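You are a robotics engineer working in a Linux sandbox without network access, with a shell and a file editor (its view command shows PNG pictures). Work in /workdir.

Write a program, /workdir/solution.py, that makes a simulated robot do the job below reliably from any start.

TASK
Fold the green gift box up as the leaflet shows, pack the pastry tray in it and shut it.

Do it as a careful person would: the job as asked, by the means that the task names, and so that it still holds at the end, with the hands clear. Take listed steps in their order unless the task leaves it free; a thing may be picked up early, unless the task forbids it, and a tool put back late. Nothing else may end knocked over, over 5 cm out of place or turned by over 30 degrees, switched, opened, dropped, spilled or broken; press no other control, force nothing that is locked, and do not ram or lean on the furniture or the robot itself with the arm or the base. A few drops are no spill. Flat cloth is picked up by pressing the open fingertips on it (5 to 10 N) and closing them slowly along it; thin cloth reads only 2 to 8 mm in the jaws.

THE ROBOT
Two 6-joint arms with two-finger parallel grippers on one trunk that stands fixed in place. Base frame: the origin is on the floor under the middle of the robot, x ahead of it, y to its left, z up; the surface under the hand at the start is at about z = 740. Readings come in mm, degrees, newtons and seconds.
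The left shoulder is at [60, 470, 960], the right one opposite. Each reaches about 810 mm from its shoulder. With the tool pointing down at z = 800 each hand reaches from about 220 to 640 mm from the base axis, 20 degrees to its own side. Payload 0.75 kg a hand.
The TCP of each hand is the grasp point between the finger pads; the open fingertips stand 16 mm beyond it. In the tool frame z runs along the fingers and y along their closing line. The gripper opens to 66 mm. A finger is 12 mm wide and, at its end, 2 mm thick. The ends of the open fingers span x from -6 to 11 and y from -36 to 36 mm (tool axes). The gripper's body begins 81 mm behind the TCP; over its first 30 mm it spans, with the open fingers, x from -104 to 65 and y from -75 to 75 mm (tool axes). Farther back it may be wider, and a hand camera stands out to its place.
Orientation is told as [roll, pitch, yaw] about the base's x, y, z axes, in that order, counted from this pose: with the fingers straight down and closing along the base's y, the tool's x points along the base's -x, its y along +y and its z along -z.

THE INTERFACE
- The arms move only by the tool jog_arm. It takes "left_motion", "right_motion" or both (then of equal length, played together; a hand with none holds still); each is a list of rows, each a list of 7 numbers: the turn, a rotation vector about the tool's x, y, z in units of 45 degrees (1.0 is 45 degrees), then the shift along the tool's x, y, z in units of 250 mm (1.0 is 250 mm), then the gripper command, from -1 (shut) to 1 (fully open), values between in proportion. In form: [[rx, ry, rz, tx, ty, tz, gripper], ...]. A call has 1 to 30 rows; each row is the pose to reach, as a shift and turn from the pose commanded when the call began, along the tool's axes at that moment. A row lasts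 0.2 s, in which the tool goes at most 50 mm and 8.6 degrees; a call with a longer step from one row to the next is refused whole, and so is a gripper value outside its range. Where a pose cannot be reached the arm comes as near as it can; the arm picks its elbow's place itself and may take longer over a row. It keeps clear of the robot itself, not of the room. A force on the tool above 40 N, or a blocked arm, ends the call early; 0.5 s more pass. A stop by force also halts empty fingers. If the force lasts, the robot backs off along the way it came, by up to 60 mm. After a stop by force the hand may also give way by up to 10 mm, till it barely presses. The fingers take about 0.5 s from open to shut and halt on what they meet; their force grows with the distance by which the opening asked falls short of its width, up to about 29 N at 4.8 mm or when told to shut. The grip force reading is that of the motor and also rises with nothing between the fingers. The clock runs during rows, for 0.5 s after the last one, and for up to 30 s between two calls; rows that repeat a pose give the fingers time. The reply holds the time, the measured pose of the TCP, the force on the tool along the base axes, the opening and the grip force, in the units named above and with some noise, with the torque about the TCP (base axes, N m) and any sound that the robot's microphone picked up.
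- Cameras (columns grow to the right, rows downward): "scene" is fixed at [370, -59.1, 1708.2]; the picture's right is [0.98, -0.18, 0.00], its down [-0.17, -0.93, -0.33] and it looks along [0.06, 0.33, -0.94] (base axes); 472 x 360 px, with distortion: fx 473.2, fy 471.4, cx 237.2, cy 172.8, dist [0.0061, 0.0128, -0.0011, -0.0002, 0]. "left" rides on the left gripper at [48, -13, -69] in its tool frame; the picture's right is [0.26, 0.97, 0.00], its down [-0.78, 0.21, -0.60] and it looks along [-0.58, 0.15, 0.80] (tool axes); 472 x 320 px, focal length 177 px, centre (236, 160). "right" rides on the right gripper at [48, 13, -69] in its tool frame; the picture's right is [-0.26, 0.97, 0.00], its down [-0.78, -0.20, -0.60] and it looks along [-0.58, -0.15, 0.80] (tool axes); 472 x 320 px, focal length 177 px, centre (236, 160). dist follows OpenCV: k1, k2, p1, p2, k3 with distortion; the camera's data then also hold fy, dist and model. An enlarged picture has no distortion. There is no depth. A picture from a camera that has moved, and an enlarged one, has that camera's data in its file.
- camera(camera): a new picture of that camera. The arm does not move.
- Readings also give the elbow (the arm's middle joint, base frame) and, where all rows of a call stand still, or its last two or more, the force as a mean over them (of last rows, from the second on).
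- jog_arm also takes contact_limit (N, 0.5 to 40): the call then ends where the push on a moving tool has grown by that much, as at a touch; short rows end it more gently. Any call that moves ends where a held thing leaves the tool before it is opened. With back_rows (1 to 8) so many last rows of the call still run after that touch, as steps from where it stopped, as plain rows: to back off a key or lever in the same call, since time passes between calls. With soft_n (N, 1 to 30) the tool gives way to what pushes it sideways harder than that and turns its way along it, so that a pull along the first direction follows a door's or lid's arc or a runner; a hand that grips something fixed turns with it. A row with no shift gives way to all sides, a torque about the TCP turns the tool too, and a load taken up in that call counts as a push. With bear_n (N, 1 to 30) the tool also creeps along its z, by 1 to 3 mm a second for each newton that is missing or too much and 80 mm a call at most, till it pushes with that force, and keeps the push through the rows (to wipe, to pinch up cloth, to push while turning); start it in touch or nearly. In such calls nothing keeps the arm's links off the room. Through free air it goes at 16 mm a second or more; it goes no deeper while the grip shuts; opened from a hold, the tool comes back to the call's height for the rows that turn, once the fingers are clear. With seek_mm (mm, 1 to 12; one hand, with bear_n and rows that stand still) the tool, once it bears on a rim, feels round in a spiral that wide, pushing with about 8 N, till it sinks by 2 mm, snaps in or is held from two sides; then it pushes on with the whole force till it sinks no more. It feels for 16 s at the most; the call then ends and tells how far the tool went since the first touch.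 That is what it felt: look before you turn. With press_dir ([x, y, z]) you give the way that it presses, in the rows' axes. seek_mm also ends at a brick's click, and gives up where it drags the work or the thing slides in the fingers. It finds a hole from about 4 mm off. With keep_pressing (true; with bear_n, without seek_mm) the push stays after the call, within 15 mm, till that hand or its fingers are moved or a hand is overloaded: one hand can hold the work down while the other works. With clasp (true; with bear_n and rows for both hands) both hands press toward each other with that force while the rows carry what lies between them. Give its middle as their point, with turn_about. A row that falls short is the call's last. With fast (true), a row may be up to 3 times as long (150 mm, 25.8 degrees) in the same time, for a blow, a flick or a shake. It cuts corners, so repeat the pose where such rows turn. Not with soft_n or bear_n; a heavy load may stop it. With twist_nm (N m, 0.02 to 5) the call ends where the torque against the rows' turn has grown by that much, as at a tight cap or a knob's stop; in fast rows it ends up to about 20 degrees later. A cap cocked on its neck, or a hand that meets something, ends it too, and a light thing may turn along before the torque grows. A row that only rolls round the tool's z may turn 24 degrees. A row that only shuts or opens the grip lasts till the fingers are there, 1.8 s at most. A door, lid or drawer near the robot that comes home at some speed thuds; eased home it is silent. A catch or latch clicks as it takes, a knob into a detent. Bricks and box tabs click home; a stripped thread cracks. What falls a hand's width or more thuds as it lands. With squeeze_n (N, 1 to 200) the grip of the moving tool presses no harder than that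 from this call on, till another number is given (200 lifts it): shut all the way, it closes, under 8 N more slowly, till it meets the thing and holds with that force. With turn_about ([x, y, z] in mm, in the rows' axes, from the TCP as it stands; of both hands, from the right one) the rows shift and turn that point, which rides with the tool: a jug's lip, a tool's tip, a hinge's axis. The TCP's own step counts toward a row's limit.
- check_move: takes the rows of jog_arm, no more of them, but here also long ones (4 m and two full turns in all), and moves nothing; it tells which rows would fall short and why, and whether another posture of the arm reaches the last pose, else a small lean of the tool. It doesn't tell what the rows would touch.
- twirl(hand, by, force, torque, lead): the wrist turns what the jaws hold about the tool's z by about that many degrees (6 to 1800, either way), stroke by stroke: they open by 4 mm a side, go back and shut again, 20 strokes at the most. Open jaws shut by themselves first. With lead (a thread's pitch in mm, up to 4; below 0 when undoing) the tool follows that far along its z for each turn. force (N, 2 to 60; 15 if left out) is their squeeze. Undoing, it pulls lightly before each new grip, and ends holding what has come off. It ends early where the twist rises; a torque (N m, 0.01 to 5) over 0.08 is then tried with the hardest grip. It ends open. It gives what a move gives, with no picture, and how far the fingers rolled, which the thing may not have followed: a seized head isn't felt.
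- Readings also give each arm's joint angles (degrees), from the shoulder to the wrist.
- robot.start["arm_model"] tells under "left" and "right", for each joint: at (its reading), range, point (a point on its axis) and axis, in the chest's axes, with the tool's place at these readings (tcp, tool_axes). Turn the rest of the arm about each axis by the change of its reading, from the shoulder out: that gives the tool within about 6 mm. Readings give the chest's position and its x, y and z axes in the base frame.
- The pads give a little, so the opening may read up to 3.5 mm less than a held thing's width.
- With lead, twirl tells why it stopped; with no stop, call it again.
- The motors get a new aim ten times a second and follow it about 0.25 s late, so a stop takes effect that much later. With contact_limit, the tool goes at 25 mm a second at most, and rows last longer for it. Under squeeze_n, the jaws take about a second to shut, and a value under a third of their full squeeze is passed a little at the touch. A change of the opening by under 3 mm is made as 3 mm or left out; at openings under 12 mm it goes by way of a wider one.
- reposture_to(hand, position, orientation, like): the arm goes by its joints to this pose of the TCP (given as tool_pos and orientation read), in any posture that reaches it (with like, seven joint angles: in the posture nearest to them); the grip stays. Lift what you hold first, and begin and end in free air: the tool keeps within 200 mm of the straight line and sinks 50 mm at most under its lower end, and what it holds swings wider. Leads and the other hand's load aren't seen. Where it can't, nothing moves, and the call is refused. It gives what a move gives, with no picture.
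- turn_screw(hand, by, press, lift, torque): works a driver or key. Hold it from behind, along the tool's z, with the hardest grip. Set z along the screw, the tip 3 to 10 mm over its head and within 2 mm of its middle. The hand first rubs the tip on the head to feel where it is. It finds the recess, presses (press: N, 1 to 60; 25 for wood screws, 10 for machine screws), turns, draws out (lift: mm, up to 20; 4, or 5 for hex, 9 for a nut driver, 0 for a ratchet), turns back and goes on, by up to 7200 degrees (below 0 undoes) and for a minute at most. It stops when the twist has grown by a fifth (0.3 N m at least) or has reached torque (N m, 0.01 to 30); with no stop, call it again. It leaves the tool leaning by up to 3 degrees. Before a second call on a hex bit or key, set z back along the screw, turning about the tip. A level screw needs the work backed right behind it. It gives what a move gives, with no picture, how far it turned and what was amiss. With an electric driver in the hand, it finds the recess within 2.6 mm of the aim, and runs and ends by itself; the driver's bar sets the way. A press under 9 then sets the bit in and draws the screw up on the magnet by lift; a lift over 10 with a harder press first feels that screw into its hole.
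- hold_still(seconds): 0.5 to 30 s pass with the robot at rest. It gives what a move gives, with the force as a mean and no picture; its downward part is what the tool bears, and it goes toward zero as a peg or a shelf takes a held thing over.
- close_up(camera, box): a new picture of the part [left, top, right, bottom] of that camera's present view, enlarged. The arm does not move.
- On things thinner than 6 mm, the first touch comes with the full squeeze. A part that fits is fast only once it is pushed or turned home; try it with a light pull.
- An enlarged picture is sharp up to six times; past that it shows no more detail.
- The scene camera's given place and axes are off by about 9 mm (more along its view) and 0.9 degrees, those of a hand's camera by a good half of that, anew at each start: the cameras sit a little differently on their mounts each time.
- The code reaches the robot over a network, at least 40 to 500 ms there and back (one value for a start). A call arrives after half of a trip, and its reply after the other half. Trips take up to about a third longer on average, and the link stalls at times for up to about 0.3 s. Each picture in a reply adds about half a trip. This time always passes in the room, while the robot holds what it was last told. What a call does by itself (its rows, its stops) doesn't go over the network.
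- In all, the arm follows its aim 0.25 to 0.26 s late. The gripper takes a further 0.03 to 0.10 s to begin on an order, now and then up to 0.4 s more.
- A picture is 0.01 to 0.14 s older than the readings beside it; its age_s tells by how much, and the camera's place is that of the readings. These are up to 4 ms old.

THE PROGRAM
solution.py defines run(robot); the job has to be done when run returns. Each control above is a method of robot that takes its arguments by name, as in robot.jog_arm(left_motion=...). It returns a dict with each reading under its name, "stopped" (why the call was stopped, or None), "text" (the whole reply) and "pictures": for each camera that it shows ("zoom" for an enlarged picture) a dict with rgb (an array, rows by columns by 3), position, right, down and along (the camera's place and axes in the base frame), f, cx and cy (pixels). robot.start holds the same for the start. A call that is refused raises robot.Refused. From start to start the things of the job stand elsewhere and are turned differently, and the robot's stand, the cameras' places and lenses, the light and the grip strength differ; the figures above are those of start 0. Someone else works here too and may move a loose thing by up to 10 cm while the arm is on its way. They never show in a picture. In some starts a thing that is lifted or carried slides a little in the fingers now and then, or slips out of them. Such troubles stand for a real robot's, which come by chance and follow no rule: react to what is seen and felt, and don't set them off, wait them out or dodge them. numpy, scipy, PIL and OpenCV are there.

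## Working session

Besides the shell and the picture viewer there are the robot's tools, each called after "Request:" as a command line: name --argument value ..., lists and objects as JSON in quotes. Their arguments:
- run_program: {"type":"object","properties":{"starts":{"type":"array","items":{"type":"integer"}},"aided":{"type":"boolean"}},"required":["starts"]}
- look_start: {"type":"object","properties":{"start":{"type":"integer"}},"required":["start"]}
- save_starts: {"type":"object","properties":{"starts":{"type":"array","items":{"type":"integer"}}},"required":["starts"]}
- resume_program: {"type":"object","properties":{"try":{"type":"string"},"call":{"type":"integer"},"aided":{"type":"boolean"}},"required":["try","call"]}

Start 0 reads:
time: 0.0
left_tool_pos: [346.0, 396.0, 1049.1]
left_orientation: [0.3, 1.1, -0.1]
left_wrist_force: [-0.6, -0.4, 0.4]
left_torque: [-0.03, -0.01, 0.02]
left_gripper_width: 66.0
left_grasp_force: 0.1
left_joint angles: [14.6, -11.3, 0.0, 104.5, -0.1, 87.9, 14.4]
left_elbow: [60.1, 470.0, 1265.9]
right_tool_pos: [350.9, -9.5, 985.3]
right_orientation: [-1.1, 0.8, 0.5]
right_wrist_force: [0.9, 2.4, 0.2]
right_torque: [-0.1, 0.02, 0.0]
right_gripper_width: 66.0
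right_grasp_force: 0.0
right_joint angles: [57.7, 45.1, 0.0, 34.3, 0.1, 102.0, 57.1]
right_elbow: [196.0, -255.0, 1129.8]
chest position: [-0.1, -0.1, 960.1]
chest axes: [[1.0, 0.0, 0.0], [0.0, 1.0, 0.0], [0.0, 0.0, 1.0]]
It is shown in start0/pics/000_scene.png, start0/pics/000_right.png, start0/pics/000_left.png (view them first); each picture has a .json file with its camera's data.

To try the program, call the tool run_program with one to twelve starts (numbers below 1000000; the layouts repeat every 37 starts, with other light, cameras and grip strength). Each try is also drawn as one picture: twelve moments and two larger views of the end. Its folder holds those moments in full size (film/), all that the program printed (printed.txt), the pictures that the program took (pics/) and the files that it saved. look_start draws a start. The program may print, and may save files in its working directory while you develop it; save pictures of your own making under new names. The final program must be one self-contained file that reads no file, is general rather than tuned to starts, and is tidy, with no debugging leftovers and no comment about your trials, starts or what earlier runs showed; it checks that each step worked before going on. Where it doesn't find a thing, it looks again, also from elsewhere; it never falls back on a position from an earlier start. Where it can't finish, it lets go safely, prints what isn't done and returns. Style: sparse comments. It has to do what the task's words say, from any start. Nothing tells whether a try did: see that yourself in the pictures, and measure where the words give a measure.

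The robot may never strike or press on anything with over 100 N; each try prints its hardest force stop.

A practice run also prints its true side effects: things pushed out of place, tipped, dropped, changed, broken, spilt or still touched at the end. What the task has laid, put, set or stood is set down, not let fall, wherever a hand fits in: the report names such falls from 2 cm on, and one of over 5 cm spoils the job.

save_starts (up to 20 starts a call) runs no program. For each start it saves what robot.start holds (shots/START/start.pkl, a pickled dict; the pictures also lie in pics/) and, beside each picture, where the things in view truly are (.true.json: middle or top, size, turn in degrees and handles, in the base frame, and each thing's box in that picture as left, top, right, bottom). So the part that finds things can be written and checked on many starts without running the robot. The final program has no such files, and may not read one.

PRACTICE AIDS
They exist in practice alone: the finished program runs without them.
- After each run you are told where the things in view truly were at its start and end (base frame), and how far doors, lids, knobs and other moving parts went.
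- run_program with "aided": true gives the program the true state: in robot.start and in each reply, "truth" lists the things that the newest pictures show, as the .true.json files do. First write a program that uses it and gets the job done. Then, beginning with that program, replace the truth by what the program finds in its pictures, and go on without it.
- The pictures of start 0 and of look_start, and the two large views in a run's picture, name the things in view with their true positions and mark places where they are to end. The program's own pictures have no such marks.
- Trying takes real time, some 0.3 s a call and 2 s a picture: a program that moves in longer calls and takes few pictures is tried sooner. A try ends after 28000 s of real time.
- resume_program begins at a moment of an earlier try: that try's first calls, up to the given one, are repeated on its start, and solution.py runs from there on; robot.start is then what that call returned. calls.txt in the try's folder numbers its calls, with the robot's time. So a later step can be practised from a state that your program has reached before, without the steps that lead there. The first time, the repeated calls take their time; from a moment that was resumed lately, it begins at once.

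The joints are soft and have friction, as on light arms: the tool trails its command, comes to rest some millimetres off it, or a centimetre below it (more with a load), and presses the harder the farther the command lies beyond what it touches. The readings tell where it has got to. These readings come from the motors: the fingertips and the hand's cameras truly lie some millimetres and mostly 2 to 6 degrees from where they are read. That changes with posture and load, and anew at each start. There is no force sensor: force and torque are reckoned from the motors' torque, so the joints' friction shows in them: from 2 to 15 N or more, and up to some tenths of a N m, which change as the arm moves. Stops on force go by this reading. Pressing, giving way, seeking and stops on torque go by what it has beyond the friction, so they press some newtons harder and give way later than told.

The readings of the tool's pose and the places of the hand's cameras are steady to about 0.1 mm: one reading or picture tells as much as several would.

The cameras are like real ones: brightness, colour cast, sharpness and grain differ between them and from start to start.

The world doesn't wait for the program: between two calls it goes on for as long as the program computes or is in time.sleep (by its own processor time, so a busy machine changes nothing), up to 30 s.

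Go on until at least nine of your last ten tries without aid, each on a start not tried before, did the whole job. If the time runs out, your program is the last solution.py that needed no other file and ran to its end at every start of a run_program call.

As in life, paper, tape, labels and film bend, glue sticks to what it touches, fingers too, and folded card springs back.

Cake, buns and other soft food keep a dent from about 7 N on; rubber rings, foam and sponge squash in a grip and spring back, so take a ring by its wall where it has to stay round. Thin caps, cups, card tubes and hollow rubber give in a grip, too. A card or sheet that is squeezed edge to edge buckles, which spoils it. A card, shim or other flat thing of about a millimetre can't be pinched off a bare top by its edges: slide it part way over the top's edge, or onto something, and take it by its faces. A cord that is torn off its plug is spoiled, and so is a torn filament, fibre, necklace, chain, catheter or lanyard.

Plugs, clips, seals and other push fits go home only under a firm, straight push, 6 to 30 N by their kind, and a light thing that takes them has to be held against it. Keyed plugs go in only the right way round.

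```bash
cd /workdir; ls -laR . | head -50; cat start0/pics/*.json; nproc; free -g; python3 -c "import cv2, numpy, scipy; print(cv2.__version__, numpy.__version__, scipy.__version__)"
```

```text
.:
total 16
drwxr-xr-x  4 agent agent 4096 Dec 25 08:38 .
drwxr-xr-x 22 root  root  4096 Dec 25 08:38 ..
drwxr-xr-x  2 agent agent 4096 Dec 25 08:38 pics
drwxr-xr-x  3 agent agent 4096 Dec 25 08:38 start0

./pics:
total 8
drwxr-xr-x 2 agent agent 4096 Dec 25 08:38 .
drwxr-xr-x 4 agent agent 4096 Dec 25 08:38 ..

./start0:
total 12
drwxr-xr-x 3 agent agent 4096 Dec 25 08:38 .
drwxr-xr-x 4 agent agent 4096 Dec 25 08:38 ..
drwxr-xr-x 2 agent agent 4096 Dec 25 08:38 pics

./start0/pics:
total 776
drwxr-xr-x 2 agent agent   4096 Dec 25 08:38 .
drwxr-xr-x 3 agent agent   4096 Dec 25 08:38 ..
-rw-r--r-- 1 agent agent    195 Jan  1  1970 000_left.json
-rw-r--r-- 1 agent agent 259000 Jan  1  1970 000_left.png
-rw-r--r-- 1 agent agent    196 Jan  1  1970 000_right.json
-rw-r--r-- 1 agent agent 249034 Jan  1  1970 000_right.png
-rw-r--r-- 1 agent agent    275 Jan  1  1970 000_scene.json
-rw-r--r-- 1 agent agent 259168 Jan  1  1970 000_scene.png
{"position": [300.1, 383.2, 1119.3], "right": [-0.255, 0.9669, 0.0114], "down": [0.7867, 0.2006, 0.5838], "along": [0.5622, 0.1578, -0.8118], "f": 177.3, "cx": 236.0, "cy": 160.0, "age_s": 0.032}{"position": [303.4, 4.6, 1055.0], "right": [0.2459, 0.9691, -0.0214], "down": [0.7859, -0.1864, 0.5895], "along": [0.5673, -0.1618, -0.8074], "f": 177.3, "cx": 236.0, "cy": 160.0, "age_s": 0.025}{"position": [370.0, -59.1, 1708.2], "right": [0.9835, -0.1811, 0.0], "down": [-0.1707, -0.9273, -0.3332], "along": [0.0603, 0.3277, -0.9428], "f": 473.2, "cx": 237.2, "cy": 172.8, "fy": 471.4, "dist": [0.0061, 0.0128, -0.0011, -0.0002, 0], "model": "radial", "age_s":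 0.066}2
               total        used        free      shared  buff/cache   available
Mem:               3           0           3           0           0           3
Swap:              0           0           0
4.12.0 2.3.5 1.16.1
```

View /workdir/start0/pics/000_scene.png

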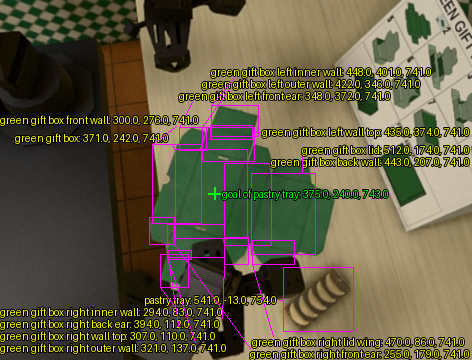

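View /workdir/start0/pics/000_right.png

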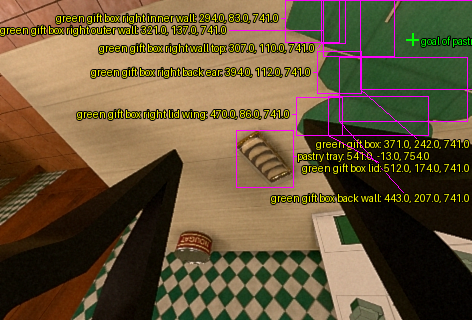

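View /workdir/start0/pics/000_left.png

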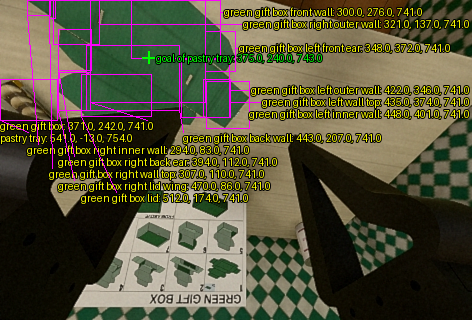

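Request:
save_starts --starts '[0,1,2,3,4,5,6,7,8,9,10,11,12,13,14,15,16,17,18,19]'

```text
shots/0: start.pkl, pics/000_scene.true.json, pics/000_right.true.json, pics/000_left.true.json
shots/1: start.pkl, pics/000_scene.true.json, pics/000_right.true.json, pics/000_left.true.json
shots/2: start.pkl, pics/000_scene.true.json, pics/000_right.true.json, pics/000_left.true.json
shots/3: start.pkl, pics/000_scene.true.json, pics/000_right.true.json, pics/000_left.true.json
shots/4: start.pkl, pics/000_scene.true.json, pics/000_right.true.json, pics/000_left.true.json
shots/5: start.pkl, pics/000_scene.true.json, pics/000_right.true.json, pics/000_left.true.json
shots/6: start.pkl, pics/000_scene.true.json, pics/000_right.true.json, pics/000_left.true.json
shots/7: start.pkl, pics/000_scene.true.json, pics/000_right.true.json, pics/000_left.true.json
shots/8: start.pkl, pics/000_scene.true.json, pics/000_right.true.json, pics/000_left.true.json
shots/9: start.pkl, pics/000_scene.true.json, pics/000_right.true.json, pics/000_left.true.json
shots/10: start.pkl, pics/000_scene.true.json, pics/000_right.true.json, pics/000_left.true.json
shots/11: start.pkl, pics/000_scene.true.json, pics/000_right.true.json, pics/000_left.true.json
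shots/12: start.pkl, pics/000_scene.true.json, pics/000_right.true.json, pics/000_left.true.json
shots/13: start.pkl, pics/000_scene.true.json, pics/000_right.true.json, pics/000_left.true.json
shots/14: start.pkl, pics/000_scene.true.json, pics/000_right.true.json, pics/000_left.true.json
shots/15: start.pkl, pics/000_scene.true.json, pics/000_right.true.json, pics/000_left.true.json
shots/16: start.pkl, pics/000_scene.true.json, pics/000_right.true.json, pics/000_left.true.json
shots/17: start.pkl, pics/000_scene.true.json, pics/000_right.true.json, pics/000_left.true.json
shots/18: start.pkl, pics/000_scene.true.json, pics/000_right.true.json, pics/000_left.true.json
shots/19: start.pkl, pics/000_scene.true.json, pics/000_right.true.json, pics/000_left.true.json
```

```bash
cd /workdir; ls shots/0 shots/0/pics; python3 -c "
import json,pickle
for c in ['scene','left','right']:
    print(c)
    d=json.load(open(f'shots/0/pics/000_{c}.true.json'))
    if isinstance(d,dict):
        for k,v in d.items(): print(k,v)
    else:
        for x in d: print(x)
s=pickle.load(open('shots/0/start.pkl','rb'))
for k,v in s.items():
    if k!='pictures': print(k,':',v)
"
```

```text
shots/0:
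pics
start.pkl

shots/0/pics:
000_left.json
000_left.png
000_left.true.json
000_right.json
000_right.png
000_right.true.json
000_scene.json
000_scene.png
000_scene.true.json
scene
time_s 0.0
things [{'name': 'green gift box', 'centre': [371.0, 242.0, 741.0], 'size': [176.0, 103.0, 3.0], 'yaw': -116.0, 'tilt': 0, 'foot_top_z': [740.0, 743.0], 'box': [175, 149, 247, 238]}, {'name': 'pastry tray', 'centre': [541.0, -13.0, 754.0], 'size': [130.0, 55.0, 28.0], 'yaw': -152.0, 'tilt': 0, 'foot_top_z': [740.0, 768.0], 'box': [283, 267, 353, 331]}, {'name': 'green gift box inside', 'top': [375.0, 240.0, 743.0], 'size': [132.0, 76.0], 'yaw': -116.0}, {'name': 'green gift box right inner wall', 'centre': [294.0, 83.0, 741.0], 'handles': [[286.0, 65.0, 741.0]], 'moves': 'turns', 'axis': [-0.9, 0.43, 0.0], 'pivot': [306.0, 107.0, 741.0], 'now': -0.0, 'shut_open': [90.0, 0.0], 'box': [160, 254, 188, 287]}, {'name': 'green gift box right back ear', 'centre': [394.0, 112.0, 741.0], 'handles': [[384.0, 98.0, 741.0]], 'moves': 'turns', 'axis': [-0.9, 0.43, 0.0], 'pivot': [406.0, 131.0, 741.0], 'now': 0.0, 'shut_open': [90.0, 0.0], 'box': [224, 237, 248, 264]}, {'name': 'green gift box right wall top', 'centre': [307.0, 110.0, 741.0], 'moves': 'turns', 'axis': [-0.9, 0.43, 0.0], 'pivot': [309.0, 113.0, 741.0], 'now': -0.0, 'shut_open': [90.0, 0.0], 'box': [168, 250, 191, 259]}, {'name': 'green gift box right lid wing', 'centre': [470.0, 86.0, 741.0], 'handles': [[472.0, 66.0, 741.0]], 'moves': 'turns', 'axis': [-0.9, 0.43, 0.0], 'pivot': [477.0, 105.0, 741.0], 'now': 0.0, 'shut_open': [90.0, 0.0], 'box': [252, 240, 294, 264]}, {'name': 'green gift box right outer wall', 'centre': [321.0, 137.0, 741.0], 'moves': 'turns', 'axis': [-0.9, 0.43, 0.0], 'pivot': [333.0, 162.0, 741.0], 'now': -0.0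, 'shut_open': [90.0, 0.0], 'box': [167, 224, 224, 257]}, {'name': 'green gift box left front ear', 'centre': [348.0, 372.0, 741.0], 'handles': [[359.0, 386.0, 741.0]], 'moves': 'turns', 'axis': [0.9, -0.43, 0.0], 'pivot': [336.0, 353.0, 741.0], 'now': -0.0, 'shut_open': [90.0, 0.0], 'box': [179, 127, 206, 150]}, {'name': 'green gift box left outer wall', 'centre': [422.0, 346.0, 741.0], 'moves': 'turns', 'axis': [0.9, -0.43, 0.0], 'pivot': [410.0, 321.0, 741.0], 'now': -0.0, 'shut_open': [90.0, 0.0], 'box': [202, 127, 254, 161]}, {'name': 'green gift box left wall top', 'centre': [435.0, 374.0, 741.0], 'moves': 'turns', 'axis': [0.9, -0.43, 0.0], 'pivot': [434.0, 371.0, 741.0], 'now': -0.0, 'shut_open': [90.0, 0.0], 'box': [210, 125, 252, 139]}, {'name': 'green gift box right front ear', 'centre': [255.0, 179.0, 741.0], 'handles': [[251.0, 162.0, 741.0]], 'moves': 'turns', 'axis': [-0.9, 0.43, 0.0], 'pivot': [262.0, 200.0, 741.0], 'now': -0.0, 'shut_open': [90.0, 0.0], 'box': [149, 217, 174, 244]}, {'name': 'green gift box left inner wall', 'centre': [448.0, 401.0, 741.0], 'handles': [[456.0, 419.0, 741.0]], 'moves': 'turns', 'axis': [0.9, -0.43, 0.0], 'pivot': [436.0, 377.0, 741.0], 'now': -0.0, 'shut_open': [90.0, 0.0], 'box': [211, 105, 258, 136]}, {'name': 'green gift box front wall', 'centre': [300.0, 276.0, 741.0], 'moves': 'turns', 'axis': [0.43, 0.9, 0.0], 'pivot': [325.0, 264.0, 741.0], 'now': 0.0, 'shut_open': [90.0, 0.0], 'box': [152, 144, 201, 223]}, {'name': 'green gift box back wall', 'centre': [443.0, 207.0, 741.0], 'moves': 'turns', 'axis': [-0.43, -0.9, 0.0], 'pivot': [418.0, 220.0, 741.0], 'now': -0.0, 'shut_open': [90.0, 0.0], 'box': [224, 163, 271, 245]}, {'name': 'green gift box lid', 'centre': [512.0, 174.0, 741.0], 'moves': 'turns', 'axis': [-0.43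, -0.9, 0.0], 'pivot': [467.0, 196.0, 741.0], 'now': -0.0, 'shut_open': [90.0, 0.0], 'box': [251, 173, 315, 254]}]
left
time_s 0.0
things [{'name': 'green gift box', 'centre': [371.0, 242.0, 741.0], 'size': [176.0, 103.0, 3.0], 'yaw': -116.0, 'tilt': 0, 'foot_top_z': [740.0, 743.0], 'box': [90, 0, 205, 102]}, {'name': 'pastry tray', 'centre': [541.0, -13.0, 754.0], 'size': [130.0, 55.0, 28.0], 'yaw': -152.0, 'tilt': 0, 'foot_top_z': [740.0, 768.0], 'box': [0, 79, 57, 120]}, {'name': 'green gift box inside', 'top': [375.0, 240.0, 743.0], 'size': [132.0, 76.0], 'yaw': -116.0}, {'name': 'green gift box right inner wall', 'centre': [294.0, 83.0, 741.0], 'handles': [[286.0, 65.0, 741.0]], 'moves': 'turns', 'axis': [-0.9, 0.43, 0.0], 'pivot': [306.0, 107.0, 741.0], 'now': -0.0, 'shut_open': [90.0, 0.0], 'box': [27, 0, 50, 15]}, {'name': 'green gift box right back ear', 'centre': [394.0, 112.0, 741.0], 'handles': [[384.0, 98.0, 741.0]], 'moves': 'turns', 'axis': [-0.9, 0.43, 0.0], 'pivot': [406.0, 131.0, 741.0], 'now': 0.0, 'shut_open': [90.0, 0.0], 'box': [58, 29, 91, 70]}, {'name': 'green gift box right wall top', 'centre': [307.0, 110.0, 741.0], 'moves': 'turns', 'axis': [-0.9, 0.43, 0.0], 'pivot': [309.0, 113.0, 741.0], 'now': -0.0, 'shut_open': [90.0, 0.0], 'box': [49, 0, 55, 18]}, {'name': 'green gift box right lid wing', 'centre': [470.0, 86.0, 741.0], 'handles': [[472.0, 66.0, 741.0]], 'moves': 'turns', 'axis': [-0.9, 0.43, 0.0], 'pivot': [477.0, 105.0, 741.0], 'now': 0.0, 'shut_open': [90.0, 0.0], 'box': [58, 72, 90, 110]}, {'name': 'green gift box right outer wall', 'centre': [321.0, 137.0, 741.0], 'moves': 'turns', 'axis': [-0.9, 0.43, 0.0], 'pivot': [333.0, 162.0, 741.0], 'now': -0.0, 'shut_open': [90.0, 0.0], 'box': [53, 0, 99, 44]}, {'name': 'green gift box left front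 ear', 'centre': [348.0, 372.0, 741.0], 'handles': [[359.0, 386.0, 741.0]], 'moves': 'turns', 'axis': [0.9, -0.43, 0.0], 'pivot': [336.0, 353.0, 741.0], 'now': -0.0, 'shut_open': [90.0, 0.0], 'box': [205, 31, 235, 71]}, {'name': 'green gift box left outer wall', 'centre': [422.0, 346.0, 741.0], 'moves': 'turns', 'axis': [0.9, -0.43, 0.0], 'pivot': [410.0, 321.0, 741.0], 'now': -0.0, 'shut_open': [90.0, 0.0], 'box': [181, 59, 229, 117]}, {'name': 'green gift box left wall top', 'centre': [435.0, 374.0, 741.0], 'moves': 'turns', 'axis': [0.9, -0.43, 0.0], 'pivot': [434.0, 371.0, 741.0], 'now': -0.0, 'shut_open': [90.0, 0.0], 'box': [203, 79, 230, 117]}, {'name': 'green gift box right front ear', 'centre': [255.0, 179.0, 741.0], 'handles': [[251.0, 162.0, 741.0]], 'moves': 'turns', 'axis': [-0.9, 0.43, 0.0], 'pivot': [262.0, 200.0, 741.0], 'now': -0.0, 'shut_open': [90.0, 0.0]}, {'name': 'green gift box left inner wall', 'centre': [448.0, 401.0, 741.0], 'handles': [[456.0, 419.0, 741.0]], 'moves': 'turns', 'axis': [0.9, -0.43, 0.0], 'pivot': [436.0, 377.0, 741.0], 'now': -0.0, 'shut_open': [90.0, 0.0], 'box': [206, 81, 249, 128]}, {'name': 'green gift box front wall', 'centre': [300.0, 276.0, 741.0], 'moves': 'turns', 'axis': [0.43, 0.9, 0.0], 'pivot': [325.0, 264.0, 741.0], 'now': 0.0, 'shut_open': [90.0, 0.0], 'box': [131, 0, 220, 58]}, {'name': 'green gift box back wall', 'centre': [443.0, 207.0, 741.0], 'moves': 'turns', 'axis': [-0.43, -0.9, 0.0], 'pivot': [418.0, 220.0, 741.0], 'now': -0.0, 'shut_open': [90.0, 0.0], 'box': [86, 45, 179, 110]}, {'name': 'green gift box lid', 'centre': [512.0, 174.0, 741.0], 'moves': 'turns', 'axis': [-0.43, -0.9, 0.0], 'pivot': [467.0, 196.0, 741.0], 'now': -0.0, 'shut_open': [90.0, 0.0], 'box': [81, 74, 151, 116]}]
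right
time_s 0.0
things [{'name': 'green gift box', 'centre': [371.0, 242.0, 741.0], 'size': [176.0, 103.0, 3.0], 'yaw': -116.0, 'tilt': 0, 'foot_top_z': [740.0, 743.0], 'box': [360, 0, 472, 89]}, {'name': 'pastry tray', 'centre': [541.0, -13.0, 754.0], 'size': [130.0, 55.0, 28.0], 'yaw': -152.0, 'tilt': 0, 'foot_top_z': [740.0, 768.0], 'box': [236, 130, 293, 187]}, {'name': 'green gift box inside', 'top': [375.0, 240.0, 743.0], 'size': [132.0, 76.0], 'yaw': -116.0}, {'name': 'green gift box right inner wall', 'centre': [294.0, 83.0, 741.0], 'handles': [[286.0, 65.0, 741.0]], 'moves': 'turns', 'axis': [-0.9, 0.43, 0.0], 'pivot': [306.0, 107.0, 741.0], 'now': -0.0, 'shut_open': [90.0, 0.0], 'box': [285, 0, 339, 42]}, {'name': 'green gift box right back ear', 'centre': [394.0, 112.0, 741.0], 'handles': [[384.0, 98.0, 741.0]], 'moves': 'turns', 'axis': [-0.9, 0.43, 0.0], 'pivot': [406.0, 131.0, 741.0], 'now': 0.0, 'shut_open': [90.0, 0.0], 'box': [317, 51, 361, 93]}, {'name': 'green gift box right wall top', 'centre': [307.0, 110.0, 741.0], 'moves': 'turns', 'axis': [-0.9, 0.43, 0.0], 'pivot': [309.0, 113.0, 741.0], 'now': -0.0, 'shut_open': [90.0, 0.0], 'box': [321, 0, 345, 43]}, {'name': 'green gift box right lid wing', 'centre': [470.0, 86.0, 741.0], 'handles': [[472.0, 66.0, 741.0]], 'moves': 'turns', 'axis': [-0.9, 0.43, 0.0], 'pivot': [477.0, 105.0, 741.0], 'now': 0.0, 'shut_open': [90.0, 0.0], 'box': [296, 97, 342, 135]}, {'name': 'green gift box right outer wall', 'centre': [321.0, 137.0, 741.0], 'moves': 'turns', 'axis': [-0.9, 0.43, 0.0], 'pivot': [333.0, 162.0, 741.0], 'now': -0.0, 'shut_open': [90.0, 0.0], 'box': [323, 0, 394, 56]}, {'name': 'green gift box left front ear', 'centre': [348.0, 372.0, 741.0], 'handles': [[359.0, 386.0, 741.0]], 'moves': 'turns', 'axis':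 [0.9, -0.43, 0.0], 'pivot': [336.0, 353.0, 741.0], 'now': -0.0, 'shut_open': [90.0, 0.0]}, {'name': 'green gift box left outer wall', 'centre': [422.0, 346.0, 741.0], 'moves': 'turns', 'axis': [0.9, -0.43, 0.0], 'pivot': [410.0, 321.0, 741.0], 'now': -0.0, 'shut_open': [90.0, 0.0]}, {'name': 'green gift box left wall top', 'centre': [435.0, 374.0, 741.0], 'moves': 'turns', 'axis': [0.9, -0.43, 0.0], 'pivot': [434.0, 371.0, 741.0], 'now': -0.0, 'shut_open': [90.0, 0.0]}, {'name': 'green gift box right front ear', 'centre': [255.0, 179.0, 741.0], 'handles': [[251.0, 162.0, 741.0]], 'moves': 'turns', 'axis': [-0.9, 0.43, 0.0], 'pivot': [262.0, 200.0, 741.0], 'now': -0.0, 'shut_open': [90.0, 0.0]}, {'name': 'green gift box left inner wall', 'centre': [448.0, 401.0, 741.0], 'handles': [[456.0, 419.0, 741.0]], 'moves': 'turns', 'axis': [0.9, -0.43, 0.0], 'pivot': [436.0, 377.0, 741.0], 'now': -0.0, 'shut_open': [90.0, 0.0]}, {'name': 'green gift box front wall', 'centre': [300.0, 276.0, 741.0], 'moves': 'turns', 'axis': [0.43, 0.9, 0.0], 'pivot': [325.0, 264.0, 741.0], 'now': 0.0, 'shut_open': [90.0, 0.0]}, {'name': 'green gift box back wall', 'centre': [443.0, 207.0, 741.0], 'moves': 'turns', 'axis': [-0.43, -0.9, 0.0], 'pivot': [418.0, 220.0, 741.0], 'now': -0.0, 'shut_open': [90.0, 0.0], 'box': [339, 57, 467, 121]}, {'name': 'green gift box lid', 'centre': [512.0, 174.0, 741.0], 'moves': 'turns', 'axis': [-0.43, -0.9, 0.0], 'pivot': [467.0, 196.0, 741.0], 'now': -0.0, 'shut_open': [90.0, 0.0], 'box': [328, 96, 428, 135]}]
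stopped : None
text : time: 0.0
left_tool_pos: [346.0, 396.0, 1049.1]
left_orientation: [0.3, 1.1, -0.1]
left_wrist_force: [-0.6, -0.4, 0.4]
left_torque: [-0.03, -0.01, 0.02]
left_gripper_width: 66.0
left_grasp_force: 0.1
left_joint angles: [14.6, -11.3, 0.0, 104.5, -0.1, 87.9, 14.4]
left_elbow: [60.1, 470.0, 1265.9]
right_tool_pos: [350.9, -9.5, 985.3]
right_orientation: [-1.1, 0.8, 0.5]
right_wrist_force: [0.9, 2.4, 0.2]
right_torque: [-0.1, 0.02, 0.0]
right_gripper_width: 66.0
right_grasp_force: 0.0
right_joint angles: [57.7, 45.1, 0.0, 34.3, 0.1, 102.0, 57.1]
right_elbow: [196.0, -255.0, 1129.8]
chest position: [-0.1, -0.1, 960.1]
chest axes: [[1.0, 0.0, 0.0], [0.0, 1.0, 0.0], [0.0, 0.0, 1.0]]
time : 0.0
left_tool_pos : [346.0, 396.0, 1049.1]
left_orientation : [0.3, 1.1, -0.1]
left_wrist_force : [-0.6, -0.4, 0.4]
left_torque : [-0.03, -0.01, 0.02]
left_gripper_width : 66.0
left_grasp_force : 0.1
left_joint angles : [14.6, -11.3, 0.0, 104.5, -0.1, 87.9, 14.4]
left_elbow : [60.1, 470.0, 1265.9]
right_tool_pos : [350.9, -9.5, 985.3]
right_orientation : [-1.1, 0.8, 0.5]
right_wrist_force : [0.9, 2.4, 0.2]
right_torque : [-0.1, 0.02, 0.0]
right_gripper_width : 66.0
right_grasp_force : 0.0
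right_joint angles : [57.7, 45.1, 0.0, 34.3, 0.1, 102.0, 57.1]
right_elbow : [196.0, -255.0, 1129.8]
chest position : [-0.1, -0.1, 960.1]
chest axes : [[1.0, 0.0, 0.0], [0.0, 1.0, 0.0], [0.0, 0.0, 1.0]]
arm_model : {'left': {'at': [14.56, -11.26, 0.0, 104.52, -0.05, 87.92, 14.41], 'range': [[-175.0, 175.0], [-104.0, 70.0], [0.0, 0.0], [2.0, 178.0], [-175.0, 175.0], [-105.0, 126.0], [-175.0, 175.0]], 'point': [[60.0, 470.0, -48.0], [60.0, 470.0, 0.0], [60.0, 470.0, 0.0], [59.8, 470.0, 305.9], [253.1, 419.9, 294.5], [349.7, 394.8, 288.8], [347.7, 395.4, 184.1]], 'axis': [[0.0, 0.0, -1.0], [0.2514, 0.9679, 0.0], [0.0, 0.0, 0.0], [0.2514, 0.9679, 0.0], [-0.9663, 0.2509, 0.0568], [0.2514, 0.9679, 0.0009], [0.0195, -0.006, 0.9998]], 'slides': [False, False, False, False, False, False, False], 'tcp': [345.9, 396.0, 89.1], 'tool_axes': [[-0.9998, 0.0017, 0.0188], [0.0018, 1.0, 0.006], [-0.0187, 0.006, -0.9998]]}, 'right': {'at': [57.68, 45.11, 0.0, 34.26, 0.14, 102.04, 57.13], 'range': [[-175.0, 175.0], [-104.0, 70.0], [0.0, 0.0], [2.0, 178.0], [-175.0, 175.0], [-105.0, 126.0], [-175.0, 175.0]], 'point': [[60.0, -470.0, -48.1], [60.0, -470.0, 0.0], [60.0, -470.0, 0.0], [196.1, -254.9, 169.6], [301.2, -88.8, 206.4], [353.7, -5.7, 224.9], [352.2, -7.7, 120.2]], 'axis': [[0.0, 0.0, 1.0], [-0.8451, 0.5346, 0.0], [0.0, 0.0, 0.0], [-0.8451, 0.5346, 0.0], [0.5255, 0.8306, 0.1845], [-0.8453, 0.5343, 0.0024], [-0.0151, -0.0195, -0.9997]], 'slides': [False, False, False, False, False, False, False], 'tcp': [350.8, -9.6, 25.2], 'tool_axes': [[-0.9999, -0.0092, 0.0145], [-0.0095, 0.9998, -0.0193], [-0.0143, -0.0195, -0.9997]]}}
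```

```bash
cd /workdir; mkdir -p v; python3 -c "
import pickle,numpy as np,cv2
ims=[]
for i in range(20):
    s=pickle.load(open(f'shots/{i}/start.pkl','rb'))
    im=np.array(s['pictures']['scene']['rgb']).copy()
    print(i,im.shape,np.round(s['pictures']['scene']['position']),s['left_tool_pos'],s['right_tool_pos'])
    im=cv2.resize(im,(472,360))
    cv2.putText(im,str(i),(5,25),0,0.8,(255,255,0),2)
    ims.append(im)
for k in range(2):
    g=np.vstack([np.hstack(ims[k*10+r*4:k*10+r*4+4]) for r in range(2)]+[np.hstack(ims[k*10+8:k*10+10]*2)])
    cv2.imwrite(f'v/sc{k}.png',g[:,:,::-1])
"
```

```text
0 (360, 472, 3) [ 370.  -59. 1708.] [346.0, 396.0, 1049.1] [350.9, -9.5, 985.3]
1 (360, 472, 3) [  40.   77. 2036.] [400.7, 277.6, 1063.3] [345.2, -68.0, 1022.6]
2 (360, 472, 3) [ 192.  135. 1716.] [378.8, 389.2, 1065.0] [347.8, -50.8, 993.8]
3 (360, 472, 3) [ 122.   -4. 1758.] [339.5, 98.1, 1003.6] [485.1, -325.7, 964.6]
4 (360, 472, 3) [ 119. -161. 1912.] [328.5, 317.4, 1068.7] [404.3, -576.3, 932.1]
5 (360, 472, 3) [ 198.    4. 1731.] [328.4, 130.3, 1030.2] [350.5, -227.0, 1020.5]
6 (360, 472, 3) [  66.  -65. 1687.] [391.5, 144.6, 976.5] [371.7, -188.0, 988.7]
7 (360, 472, 3) [ 251.   44. 1704.] [346.5, 420.3, 1040.4] [285.2, 25.8, 967.8]
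8 (360, 472, 3) [ 101.   99. 1671.] [399.5, 332.9, 1019.3] [348.9, -41.5, 993.3]
9 (360, 472, 3) [ 128.  329. 1744.] [367.7, 358.2, 1042.3] [286.4, 10.8, 978.9]
10 (360, 472, 3) [ 130.   26. 1675.] [416.7, 300.9, 1012.9] [331.1, -121.6, 990.4]
11 (360, 472, 3) [ 196.  418. 1711.] [426.5, 315.5, 1014.8] [344.9, -70.1, 987.2]
12 (360, 472, 3) [ 194. -348. 1912.] [321.9, 147.2, 1017.3] [419.5, -761.3, 992.2]
13 (360, 472, 3) [ 150.    5. 1712.] [374.5, 185.9, 1007.8] [374.9, -181.8, 998.6]
14 (360, 472, 3) [ -18. -156. 1681.] [280.5, 70.2, 1064.4] [390.1, -345.4, 984.3]
15 (360, 472, 3) [ 160. -107. 1739.] [330.3, 127.8, 1049.8] [382.9, -164.1, 971.6]
16 (360, 472, 3) [ 187.   43. 1739.] [363.2, 395.2, 990.3] [286.0, 19.6, 991.9]
17 (360, 472, 3) [ 166. -274. 1731.] [337.5, 102.6, 993.5] [428.6, -298.2, 1043.6]
18 (360, 472, 3) [ -62.  -78. 2193.] [326.1, 474.5, 989.3] [407.8, -562.8, 934.2]
19 (360, 472, 3) [ 193.  764. 1412.] [432.8, 303.4, 1026.2] [348.5, -43.5, 993.5]
```

View /workdir/v/sc0.png

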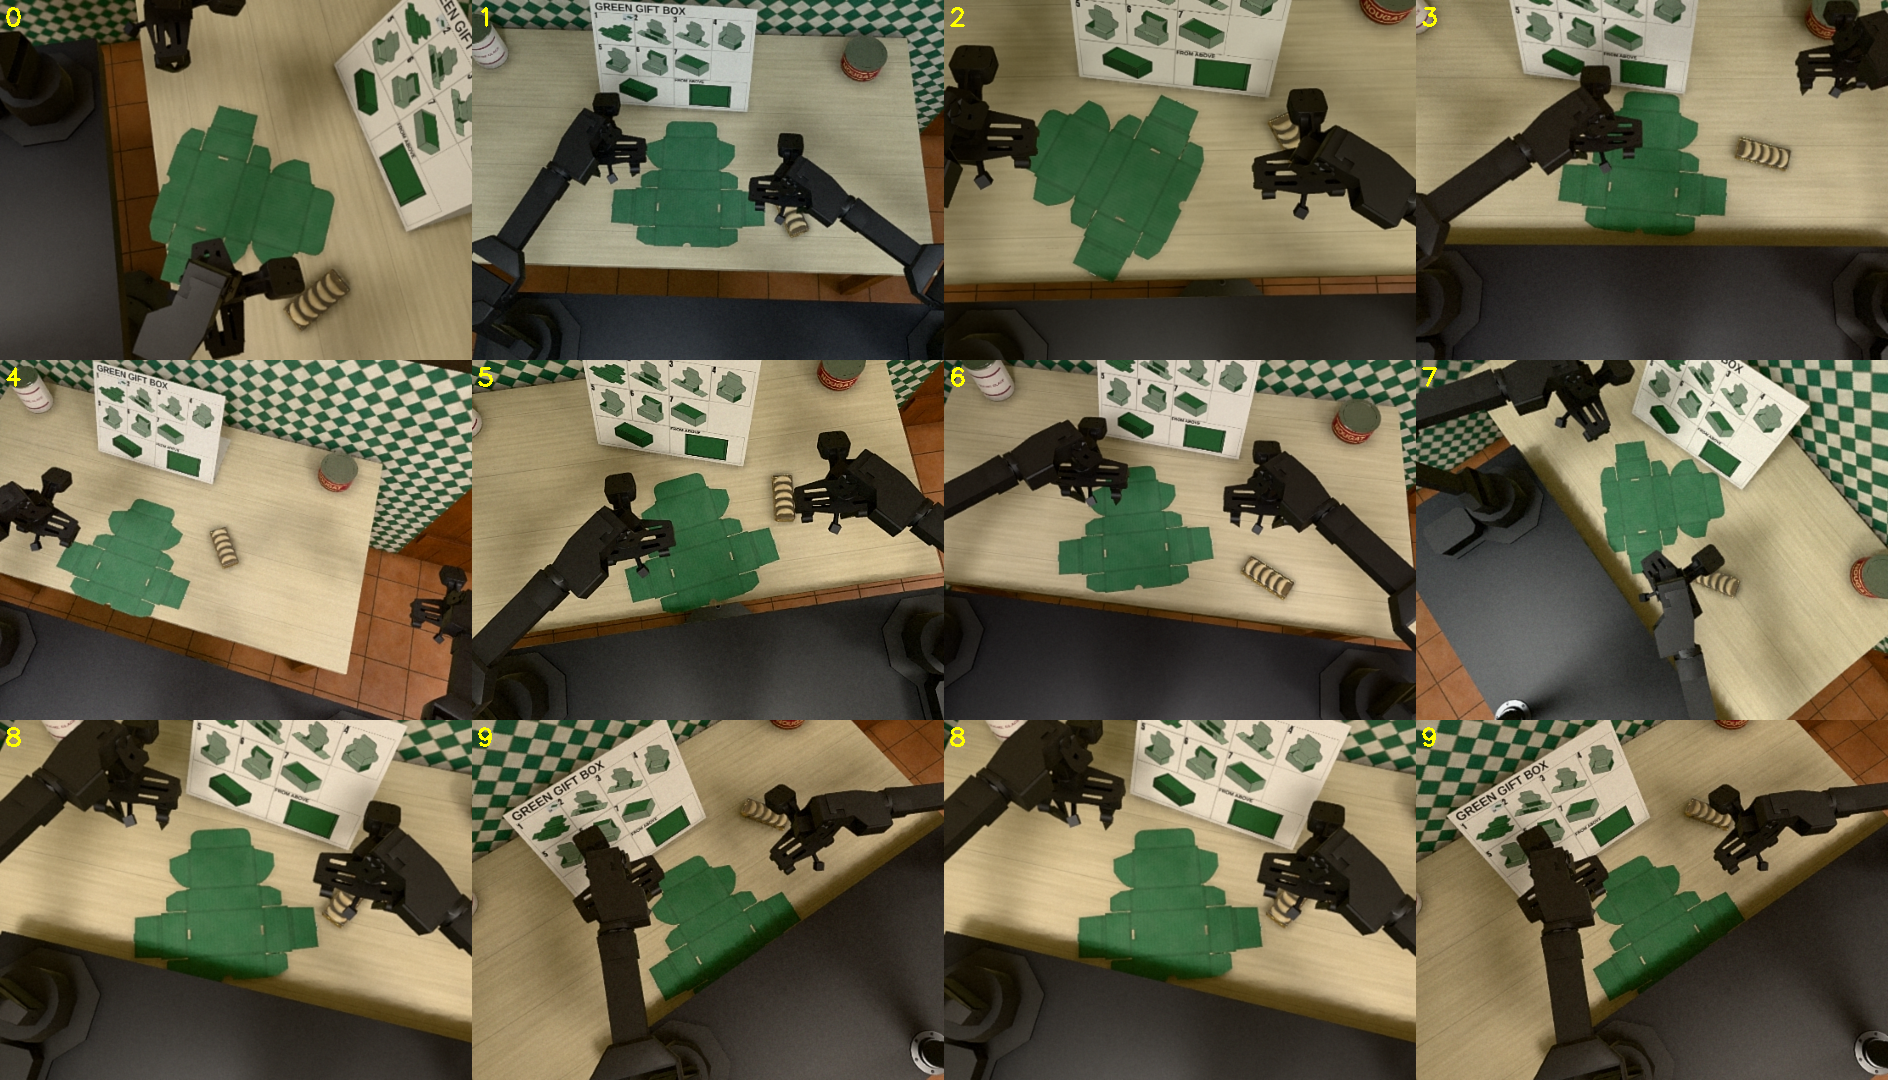

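View /workdir/v/sc1.png

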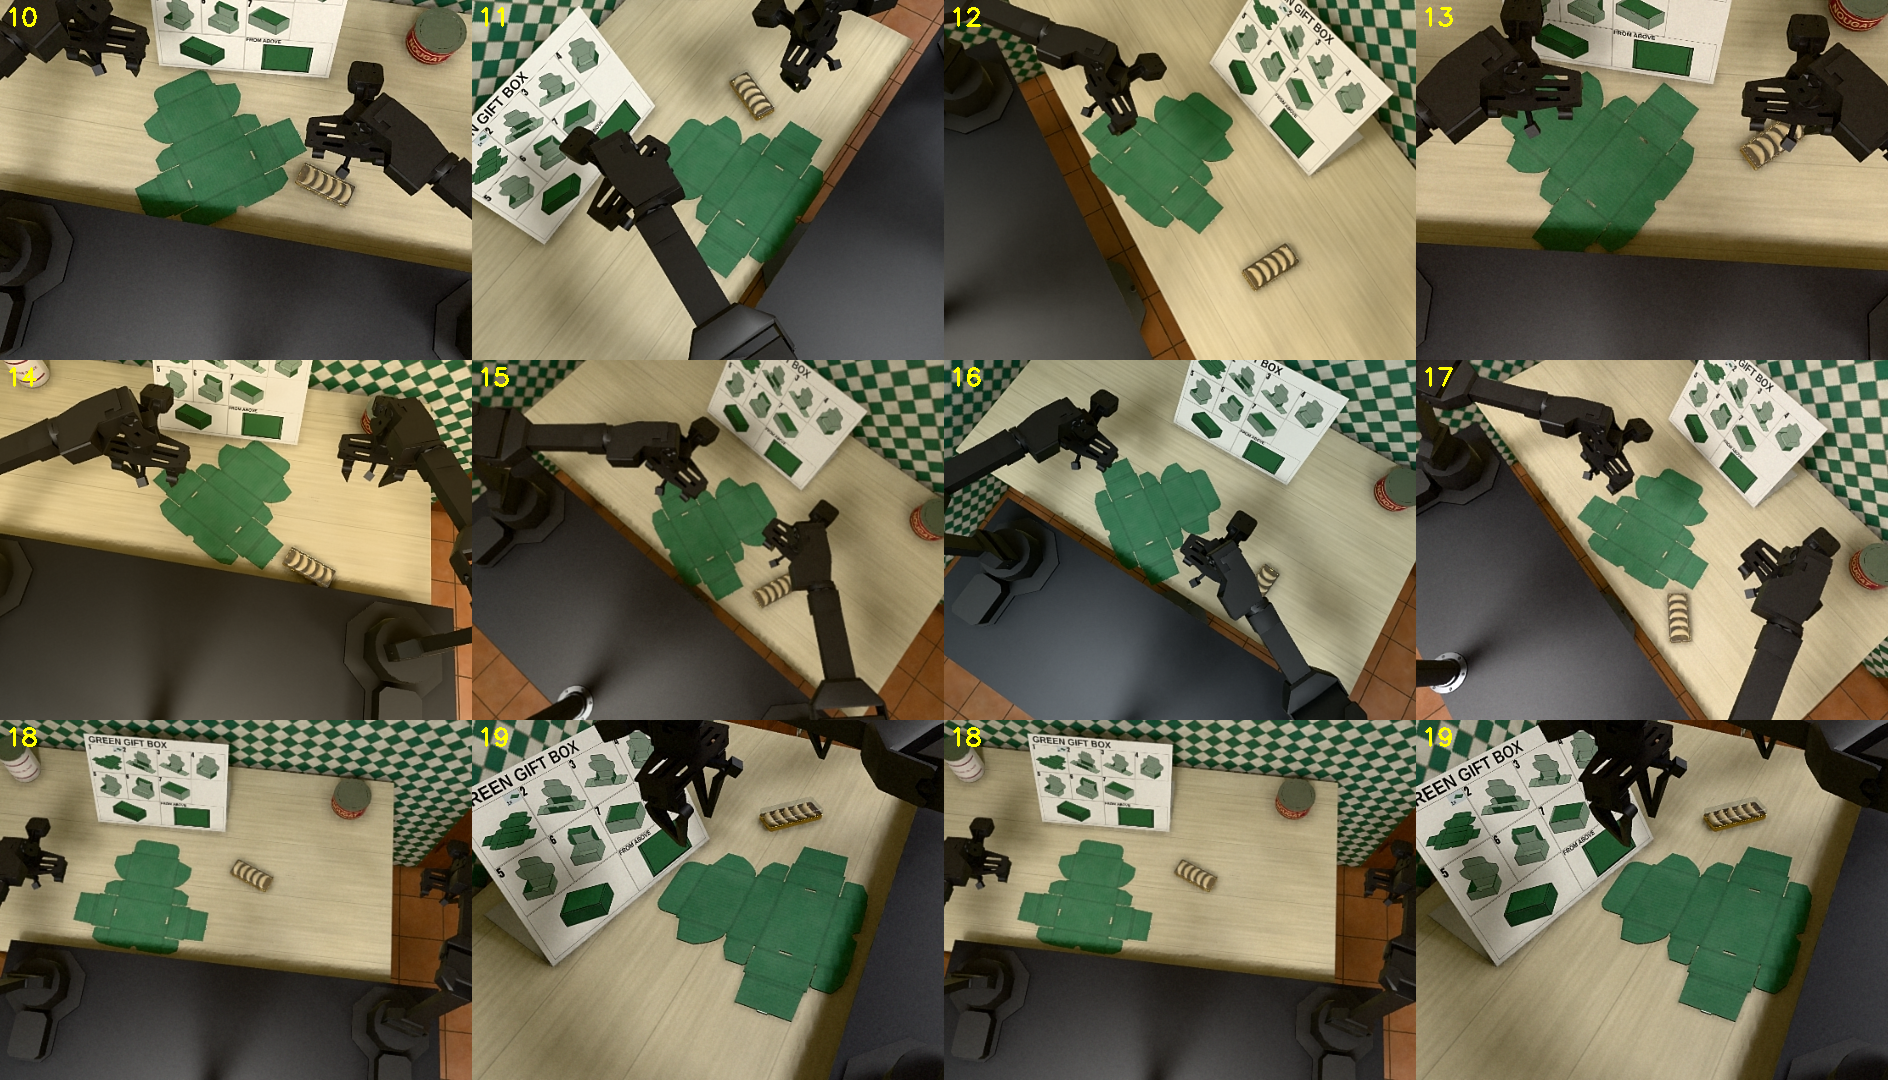

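Request:
save_starts --starts '[20,21,22,23,24,25,26,27,28,29,30,31,32,33,34,35,36]'

```text
shots/20: start.pkl, pics/000_scene.true.json, pics/000_right.true.json, pics/000_left.true.json
shots/21: start.pkl, pics/000_scene.true.json, pics/000_right.true.json, pics/000_left.true.json
shots/22: start.pkl, pics/000_scene.true.json, pics/000_right.true.json, pics/000_left.true.json
shots/23: start.pkl, pics/000_scene.true.json, pics/000_right.true.json, pics/000_left.true.json
shots/24: start.pkl, pics/000_scene.true.json, pics/000_right.true.json, pics/000_left.true.json
shots/25: start.pkl, pics/000_scene.true.json, pics/000_right.true.json, pics/000_left.true.json
shots/26: start.pkl, pics/000_scene.true.json, pics/000_right.true.json, pics/000_left.true.json
shots/27: start.pkl, pics/000_scene.true.json, pics/000_right.true.json, pics/000_left.true.json
shots/28: start.pkl, pics/000_scene.true.json, pics/000_right.true.json, pics/000_left.true.json
shots/29: start.pkl, pics/000_scene.true.json, pics/000_right.true.json, pics/000_left.true.json
shots/30: start.pkl, pics/000_scene.true.json, pics/000_right.true.json, pics/000_left.true.json
shots/31: start.pkl, pics/000_scene.true.json, pics/000_right.true.json, pics/000_left.true.json
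shots/32: start.pkl, pics/000_scene.true.json, pics/000_right.true.json, pics/000_left.true.json
shots/33: start.pkl, pics/000_scene.true.json, pics/000_right.true.json, pics/000_left.true.json
shots/34: start.pkl, pics/000_scene.true.json, pics/000_right.true.json, pics/000_left.true.json
shots/35: start.pkl, pics/000_scene.true.json, pics/000_right.true.json, pics/000_left.true.json
shots/36: start.pkl, pics/000_scene.true.json, pics/000_right.true.json, pics/000_left.true.json
```

```bash
cd /workdir; cat > solution.py <<'E'
import numpy as np
from PIL import Image
def run(robot):
    print([m for m in dir(robot) if not m.startswith('_')])
    for i,b in enumerate([[120,0,290,115],[120,8,205,65],[200,8,285,65],[120,42,205,110],[190,42,275,110],[130,110,310,260]]):
        r=robot.close_up(camera='scene',box=b)
        print(r['text'])
        z=r['pictures']['zoom']
        print({k:v for k,v in z.items() if k!='rgb'}, z['rgb'].shape)
    print(r.keys())
    print(robot.start.get('truth'))
E
```

```text
(no output)
```

Request:
run_program --starts '[1]' --aided true

```text
start 1: the program ran to its end; ended at 1 s after 6 calls; force stops 0; side effects: none; picture: runs/003_start1/film.png
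truly, at the start (base frame, mm): green gift box middle [421.0, 142.0, 741.0], turned -90.0 degrees; pastry tray middle [415.0, -128.0, 754.0], turned 23.0 degrees; green gift box inside top [425.0, 142.0, 743.0], turned -90.0 degrees; green gift box right inner wall middle [421.0, -34.0, 741.0], turned to -0.0 degrees (shut 90.0, open 0.0); green gift box right wall top middle [421.0, -4.0, 741.0], turned to -0.0 degrees (shut 90.0, open 0.0); green gift box right front ear middle [343.0, 35.0, 741.0], turned to -0.0 degrees (shut 90.0, open 0.0); green gift box right outer wall middle [421.0, 26.0, 741.0], turned to -0.0 degrees (shut 90.0, open 0.0); green gift box left wall top middle [420.0, 289.0, 741.0], turned to -0.0 degrees (shut 90.0, open 0.0); green gift box left outer wall middle [420.0, 258.0, 741.0], turned to -0.0 degrees (shut 90.0, open 0.0); green gift box left inner wall middle [420.0, 319.0, 741.0], turned to -0.0 degrees (shut 90.0, open 0.0); green gift box left front ear middle [343.0, 249.0, 741.0], turned to -0.0 degrees (shut 90.0, open 0.0); green gift box right back ear middle [499.0, 35.0, 741.0], turned to 0.0 degrees (shut 90.0, open 0.0); green gift box left back ear middle [498.0, 250.0, 741.0], turned to 0.0 degrees (shut 90.0, open 0.0); green gift box front wall middle [342.0, 142.0, 741.0], turned to 0.0 degrees (shut 90.0, open 0.0); green gift box back wall middle [500.0, 143.0, 741.0], turned to -0.0 degrees (shut 90.0, open 0.0); green gift box left lid wing middle [577.0, 240.0, 741.0], turned to 0.0 degrees (shut 90.0, open 0.0)
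truly, at the end (base frame, mm): green gift box middle [421.0, 142.0, 741.0], turned -90.0 degrees; pastry tray middle [415.0, -128.0, 754.0], turned 23.0 degrees; green gift box inside top [425.0, 142.0, 743.0], turned -90.0 degrees; green gift box right inner wall middle [421.0, -34.0, 741.0], turned to -0.0 degrees (shut 90.0, open 0.0); green gift box right wall top middle [421.0, -4.0, 741.0], turned to -0.0 degrees (shut 90.0, open 0.0); green gift box right front ear middle [343.0, 35.0, 741.0], turned to -0.0 degrees (shut 90.0, open 0.0); green gift box right outer wall middle [421.0, 26.0, 741.0], turned to -0.0 degrees (shut 90.0, open 0.0); green gift box left wall top middle [420.0, 289.0, 741.0], turned to -0.0 degrees (shut 90.0, open 0.0); green gift box left outer wall middle [420.0, 258.0, 741.0], turned to -0.0 degrees (shut 90.0, open 0.0); green gift box left inner wall middle [420.0, 319.0, 741.0], turned to -0.0 degrees (shut 90.0, open 0.0); green gift box left front ear middle [343.0, 249.0, 741.0], turned to -0.0 degrees (shut 90.0, open 0.0); green gift box right back ear middle [499.0, 35.0, 741.0], turned to 0.0 degrees (shut 90.0, open 0.0); green gift box left back ear middle [498.0, 250.0, 741.0], turned to 0.0 degrees (shut 90.0, open 0.0); green gift box front wall middle [342.0, 142.0, 741.0], turned to 0.0 degrees (shut 90.0, open 0.0); green gift box back wall middle [500.0, 143.0, 741.0], turned to -0.0 degrees (shut 90.0, open 0.0); green gift box left lid wing middle [577.0, 240.0, 741.0], turned to 0.0 degrees (shut 90.0, open 0.0)
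truly, parts that move: green gift box right inner wall turns from 90 (shut) to 0 (open) degrees: -0 at the start, -0 to -0 on the way, -0 at the end; green gift box right wall top turns from 90 (shut) to 0 (open) degrees: -0 at the start, -0 to -0 on the way, -0 at the end; green gift box right front ear turns from 90 (shut) to 0 (open) degrees: -0 at the start, -0 to -0 on the way, -0 at the end; green gift box right outer wall turns from 90 (shut) to 0 (open) degrees: -0 at the start, -0 to -0 on the way, -0 at the end; green gift box left wall top turns from 90 (shut) to 0 (open) degrees: -0 at the start, -0 to -0 on the way, -0 at the end; green gift box left outer wall turns from 90 (shut) to 0 (open) degrees: -0 at the start, -0 to -0 on the way, -0 at the end; green gift box left inner wall turns from 90 (shut) to 0 (open) degrees: -0 at the start, -0 to -0 on the way, -0 at the end; green gift box left front ear turns from 90 (shut) to 0 (open) degrees: -0 at the start, -0 to -0 on the way, -0 at the end
pen': [90.0, 0.0]}, {'name': 'green gift box right wall top', 'centre': [421.0, -4.0, 741.0], 'moves': 'turns', 'axis': [-1.0, 0.0, 0.0], 'pivot': [421.0, -1.0, 741.0], 'now': -0.0, 'shut_open': [90.0, 0.0]}, {'name': 'green gift box right front ear', 'centre': [343.0, 35.0, 741.0], 'handles': [[347.0, 18.0, 741.0]], 'moves': 'turns', 'axis': [-1.0, 0.0, 0.0], 'pivot': [341.0, 57.0, 741.0], 'now': -0.0, 'shut_open': [90.0, 0.0]}, {'name': 'green gift box right outer wall', 'centre': [421.0, 26.0, 741.0], 'moves': 'turns', 'axis': [-1.0, 0.0, 0.0], 'pivot': [421.0, 54.0, 741.0], 'now': -0.0, 'shut_open': [90.0, 0.0]}, {'name': 'green gift box left wall top', 'centre': [420.0, 289.0, 741.0], 'moves': 'turns', 'axis': [1.0, 0.0, 0.0], 'pivot': [420.0, 286.0, 741.0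], 'now': -0.0, 'shut_open': [90.0, 0.0]}, {'name': 'green gift box left outer wall', 'centre': [420.0, 258.0, 741.0], 'moves': 'turns', 'axis': [1.0, 0.0, 0.0], 'pivot': [420.0, 231.0, 741.0], 'now': -0.0, 'shut_open': [90.0, 0.0]}, {'name': 'green gift box left inner wall', 'centre': [420.0, 319.0, 741.0], 'handles': [[420.0, 339.0, 741.0]], 'moves': 'turns', 'axis': [1.0, 0.0, 0.0], 'pivot': [420.0, 293.0, 741.0], 'now': -0.0, 'shut_open': [90.0, 0.0]}, {'name': 'green gift box left front ear', 'centre': [343.0, 249.0, 741.0], 'handles': [[346.0, 267.0, 741.0]], 'moves': 'turns', 'axis': [1.0, 0.0, 0.0], 'pivot': [341.0, 227.0, 741.0], 'now': -0.0, 'shut_open': [90.0, 0.0]}, {'name': 'green gift box right back ear', 'centre': [499.0, 35.0, 741.0], 'handles': [[495.0, 18.0, 741.0]], 'moves': 'turns', 'axis': [-1.0, 0.0, 0.0], 'pivot': [501.0, 58.0, 741.0], 'now': 0.0, 'shut_open': [90.0, 0.0]}, {'name': 'green gift box left back ear', 'centre': [498.0, 250.0, 741.0], 'handles': [[494.0, 267.0, 741.0]], 'moves': 'turns', 'axis': [1.0, 0.0, 0.0], 'pivot': [500.0, 228.0, 741.0], 'now': 0.0, 'shut_open': [90.0, 0.0]}, {'name': 'green gift box front wall', 'centre': [342.0, 142.0, 741.0], 'moves': 'turns', 'axis': [0.0, 1.0, 0.0], 'pivot': [369.0, 142.0, 741.0], 'now': 0.0, 'shut_open': [90.0, 0.0]}, {'name': 'green gift box back wall', 'centre': [500.0, 143.0, 741.0], 'moves': 'turns', 'axis': [0.0, -1.0, 0.0], 'pivot': [472.0, 143.0, 741.0], 'now': -0.0, 'shut_open': [90.0, 0.0]}, {'name': 'green gift box left lid wing', 'centre': [577.0, 240.0, 741.0], 'handles': [[588.0, 258.0, 741.0]], 'moves': 'turns', 'axis': [1.0, 0.0, 0.0], 'pivot': [575.0, 220.0, 741.0], 'now': 0.0, 'shut_open': [90.0, 0.0]}]
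```

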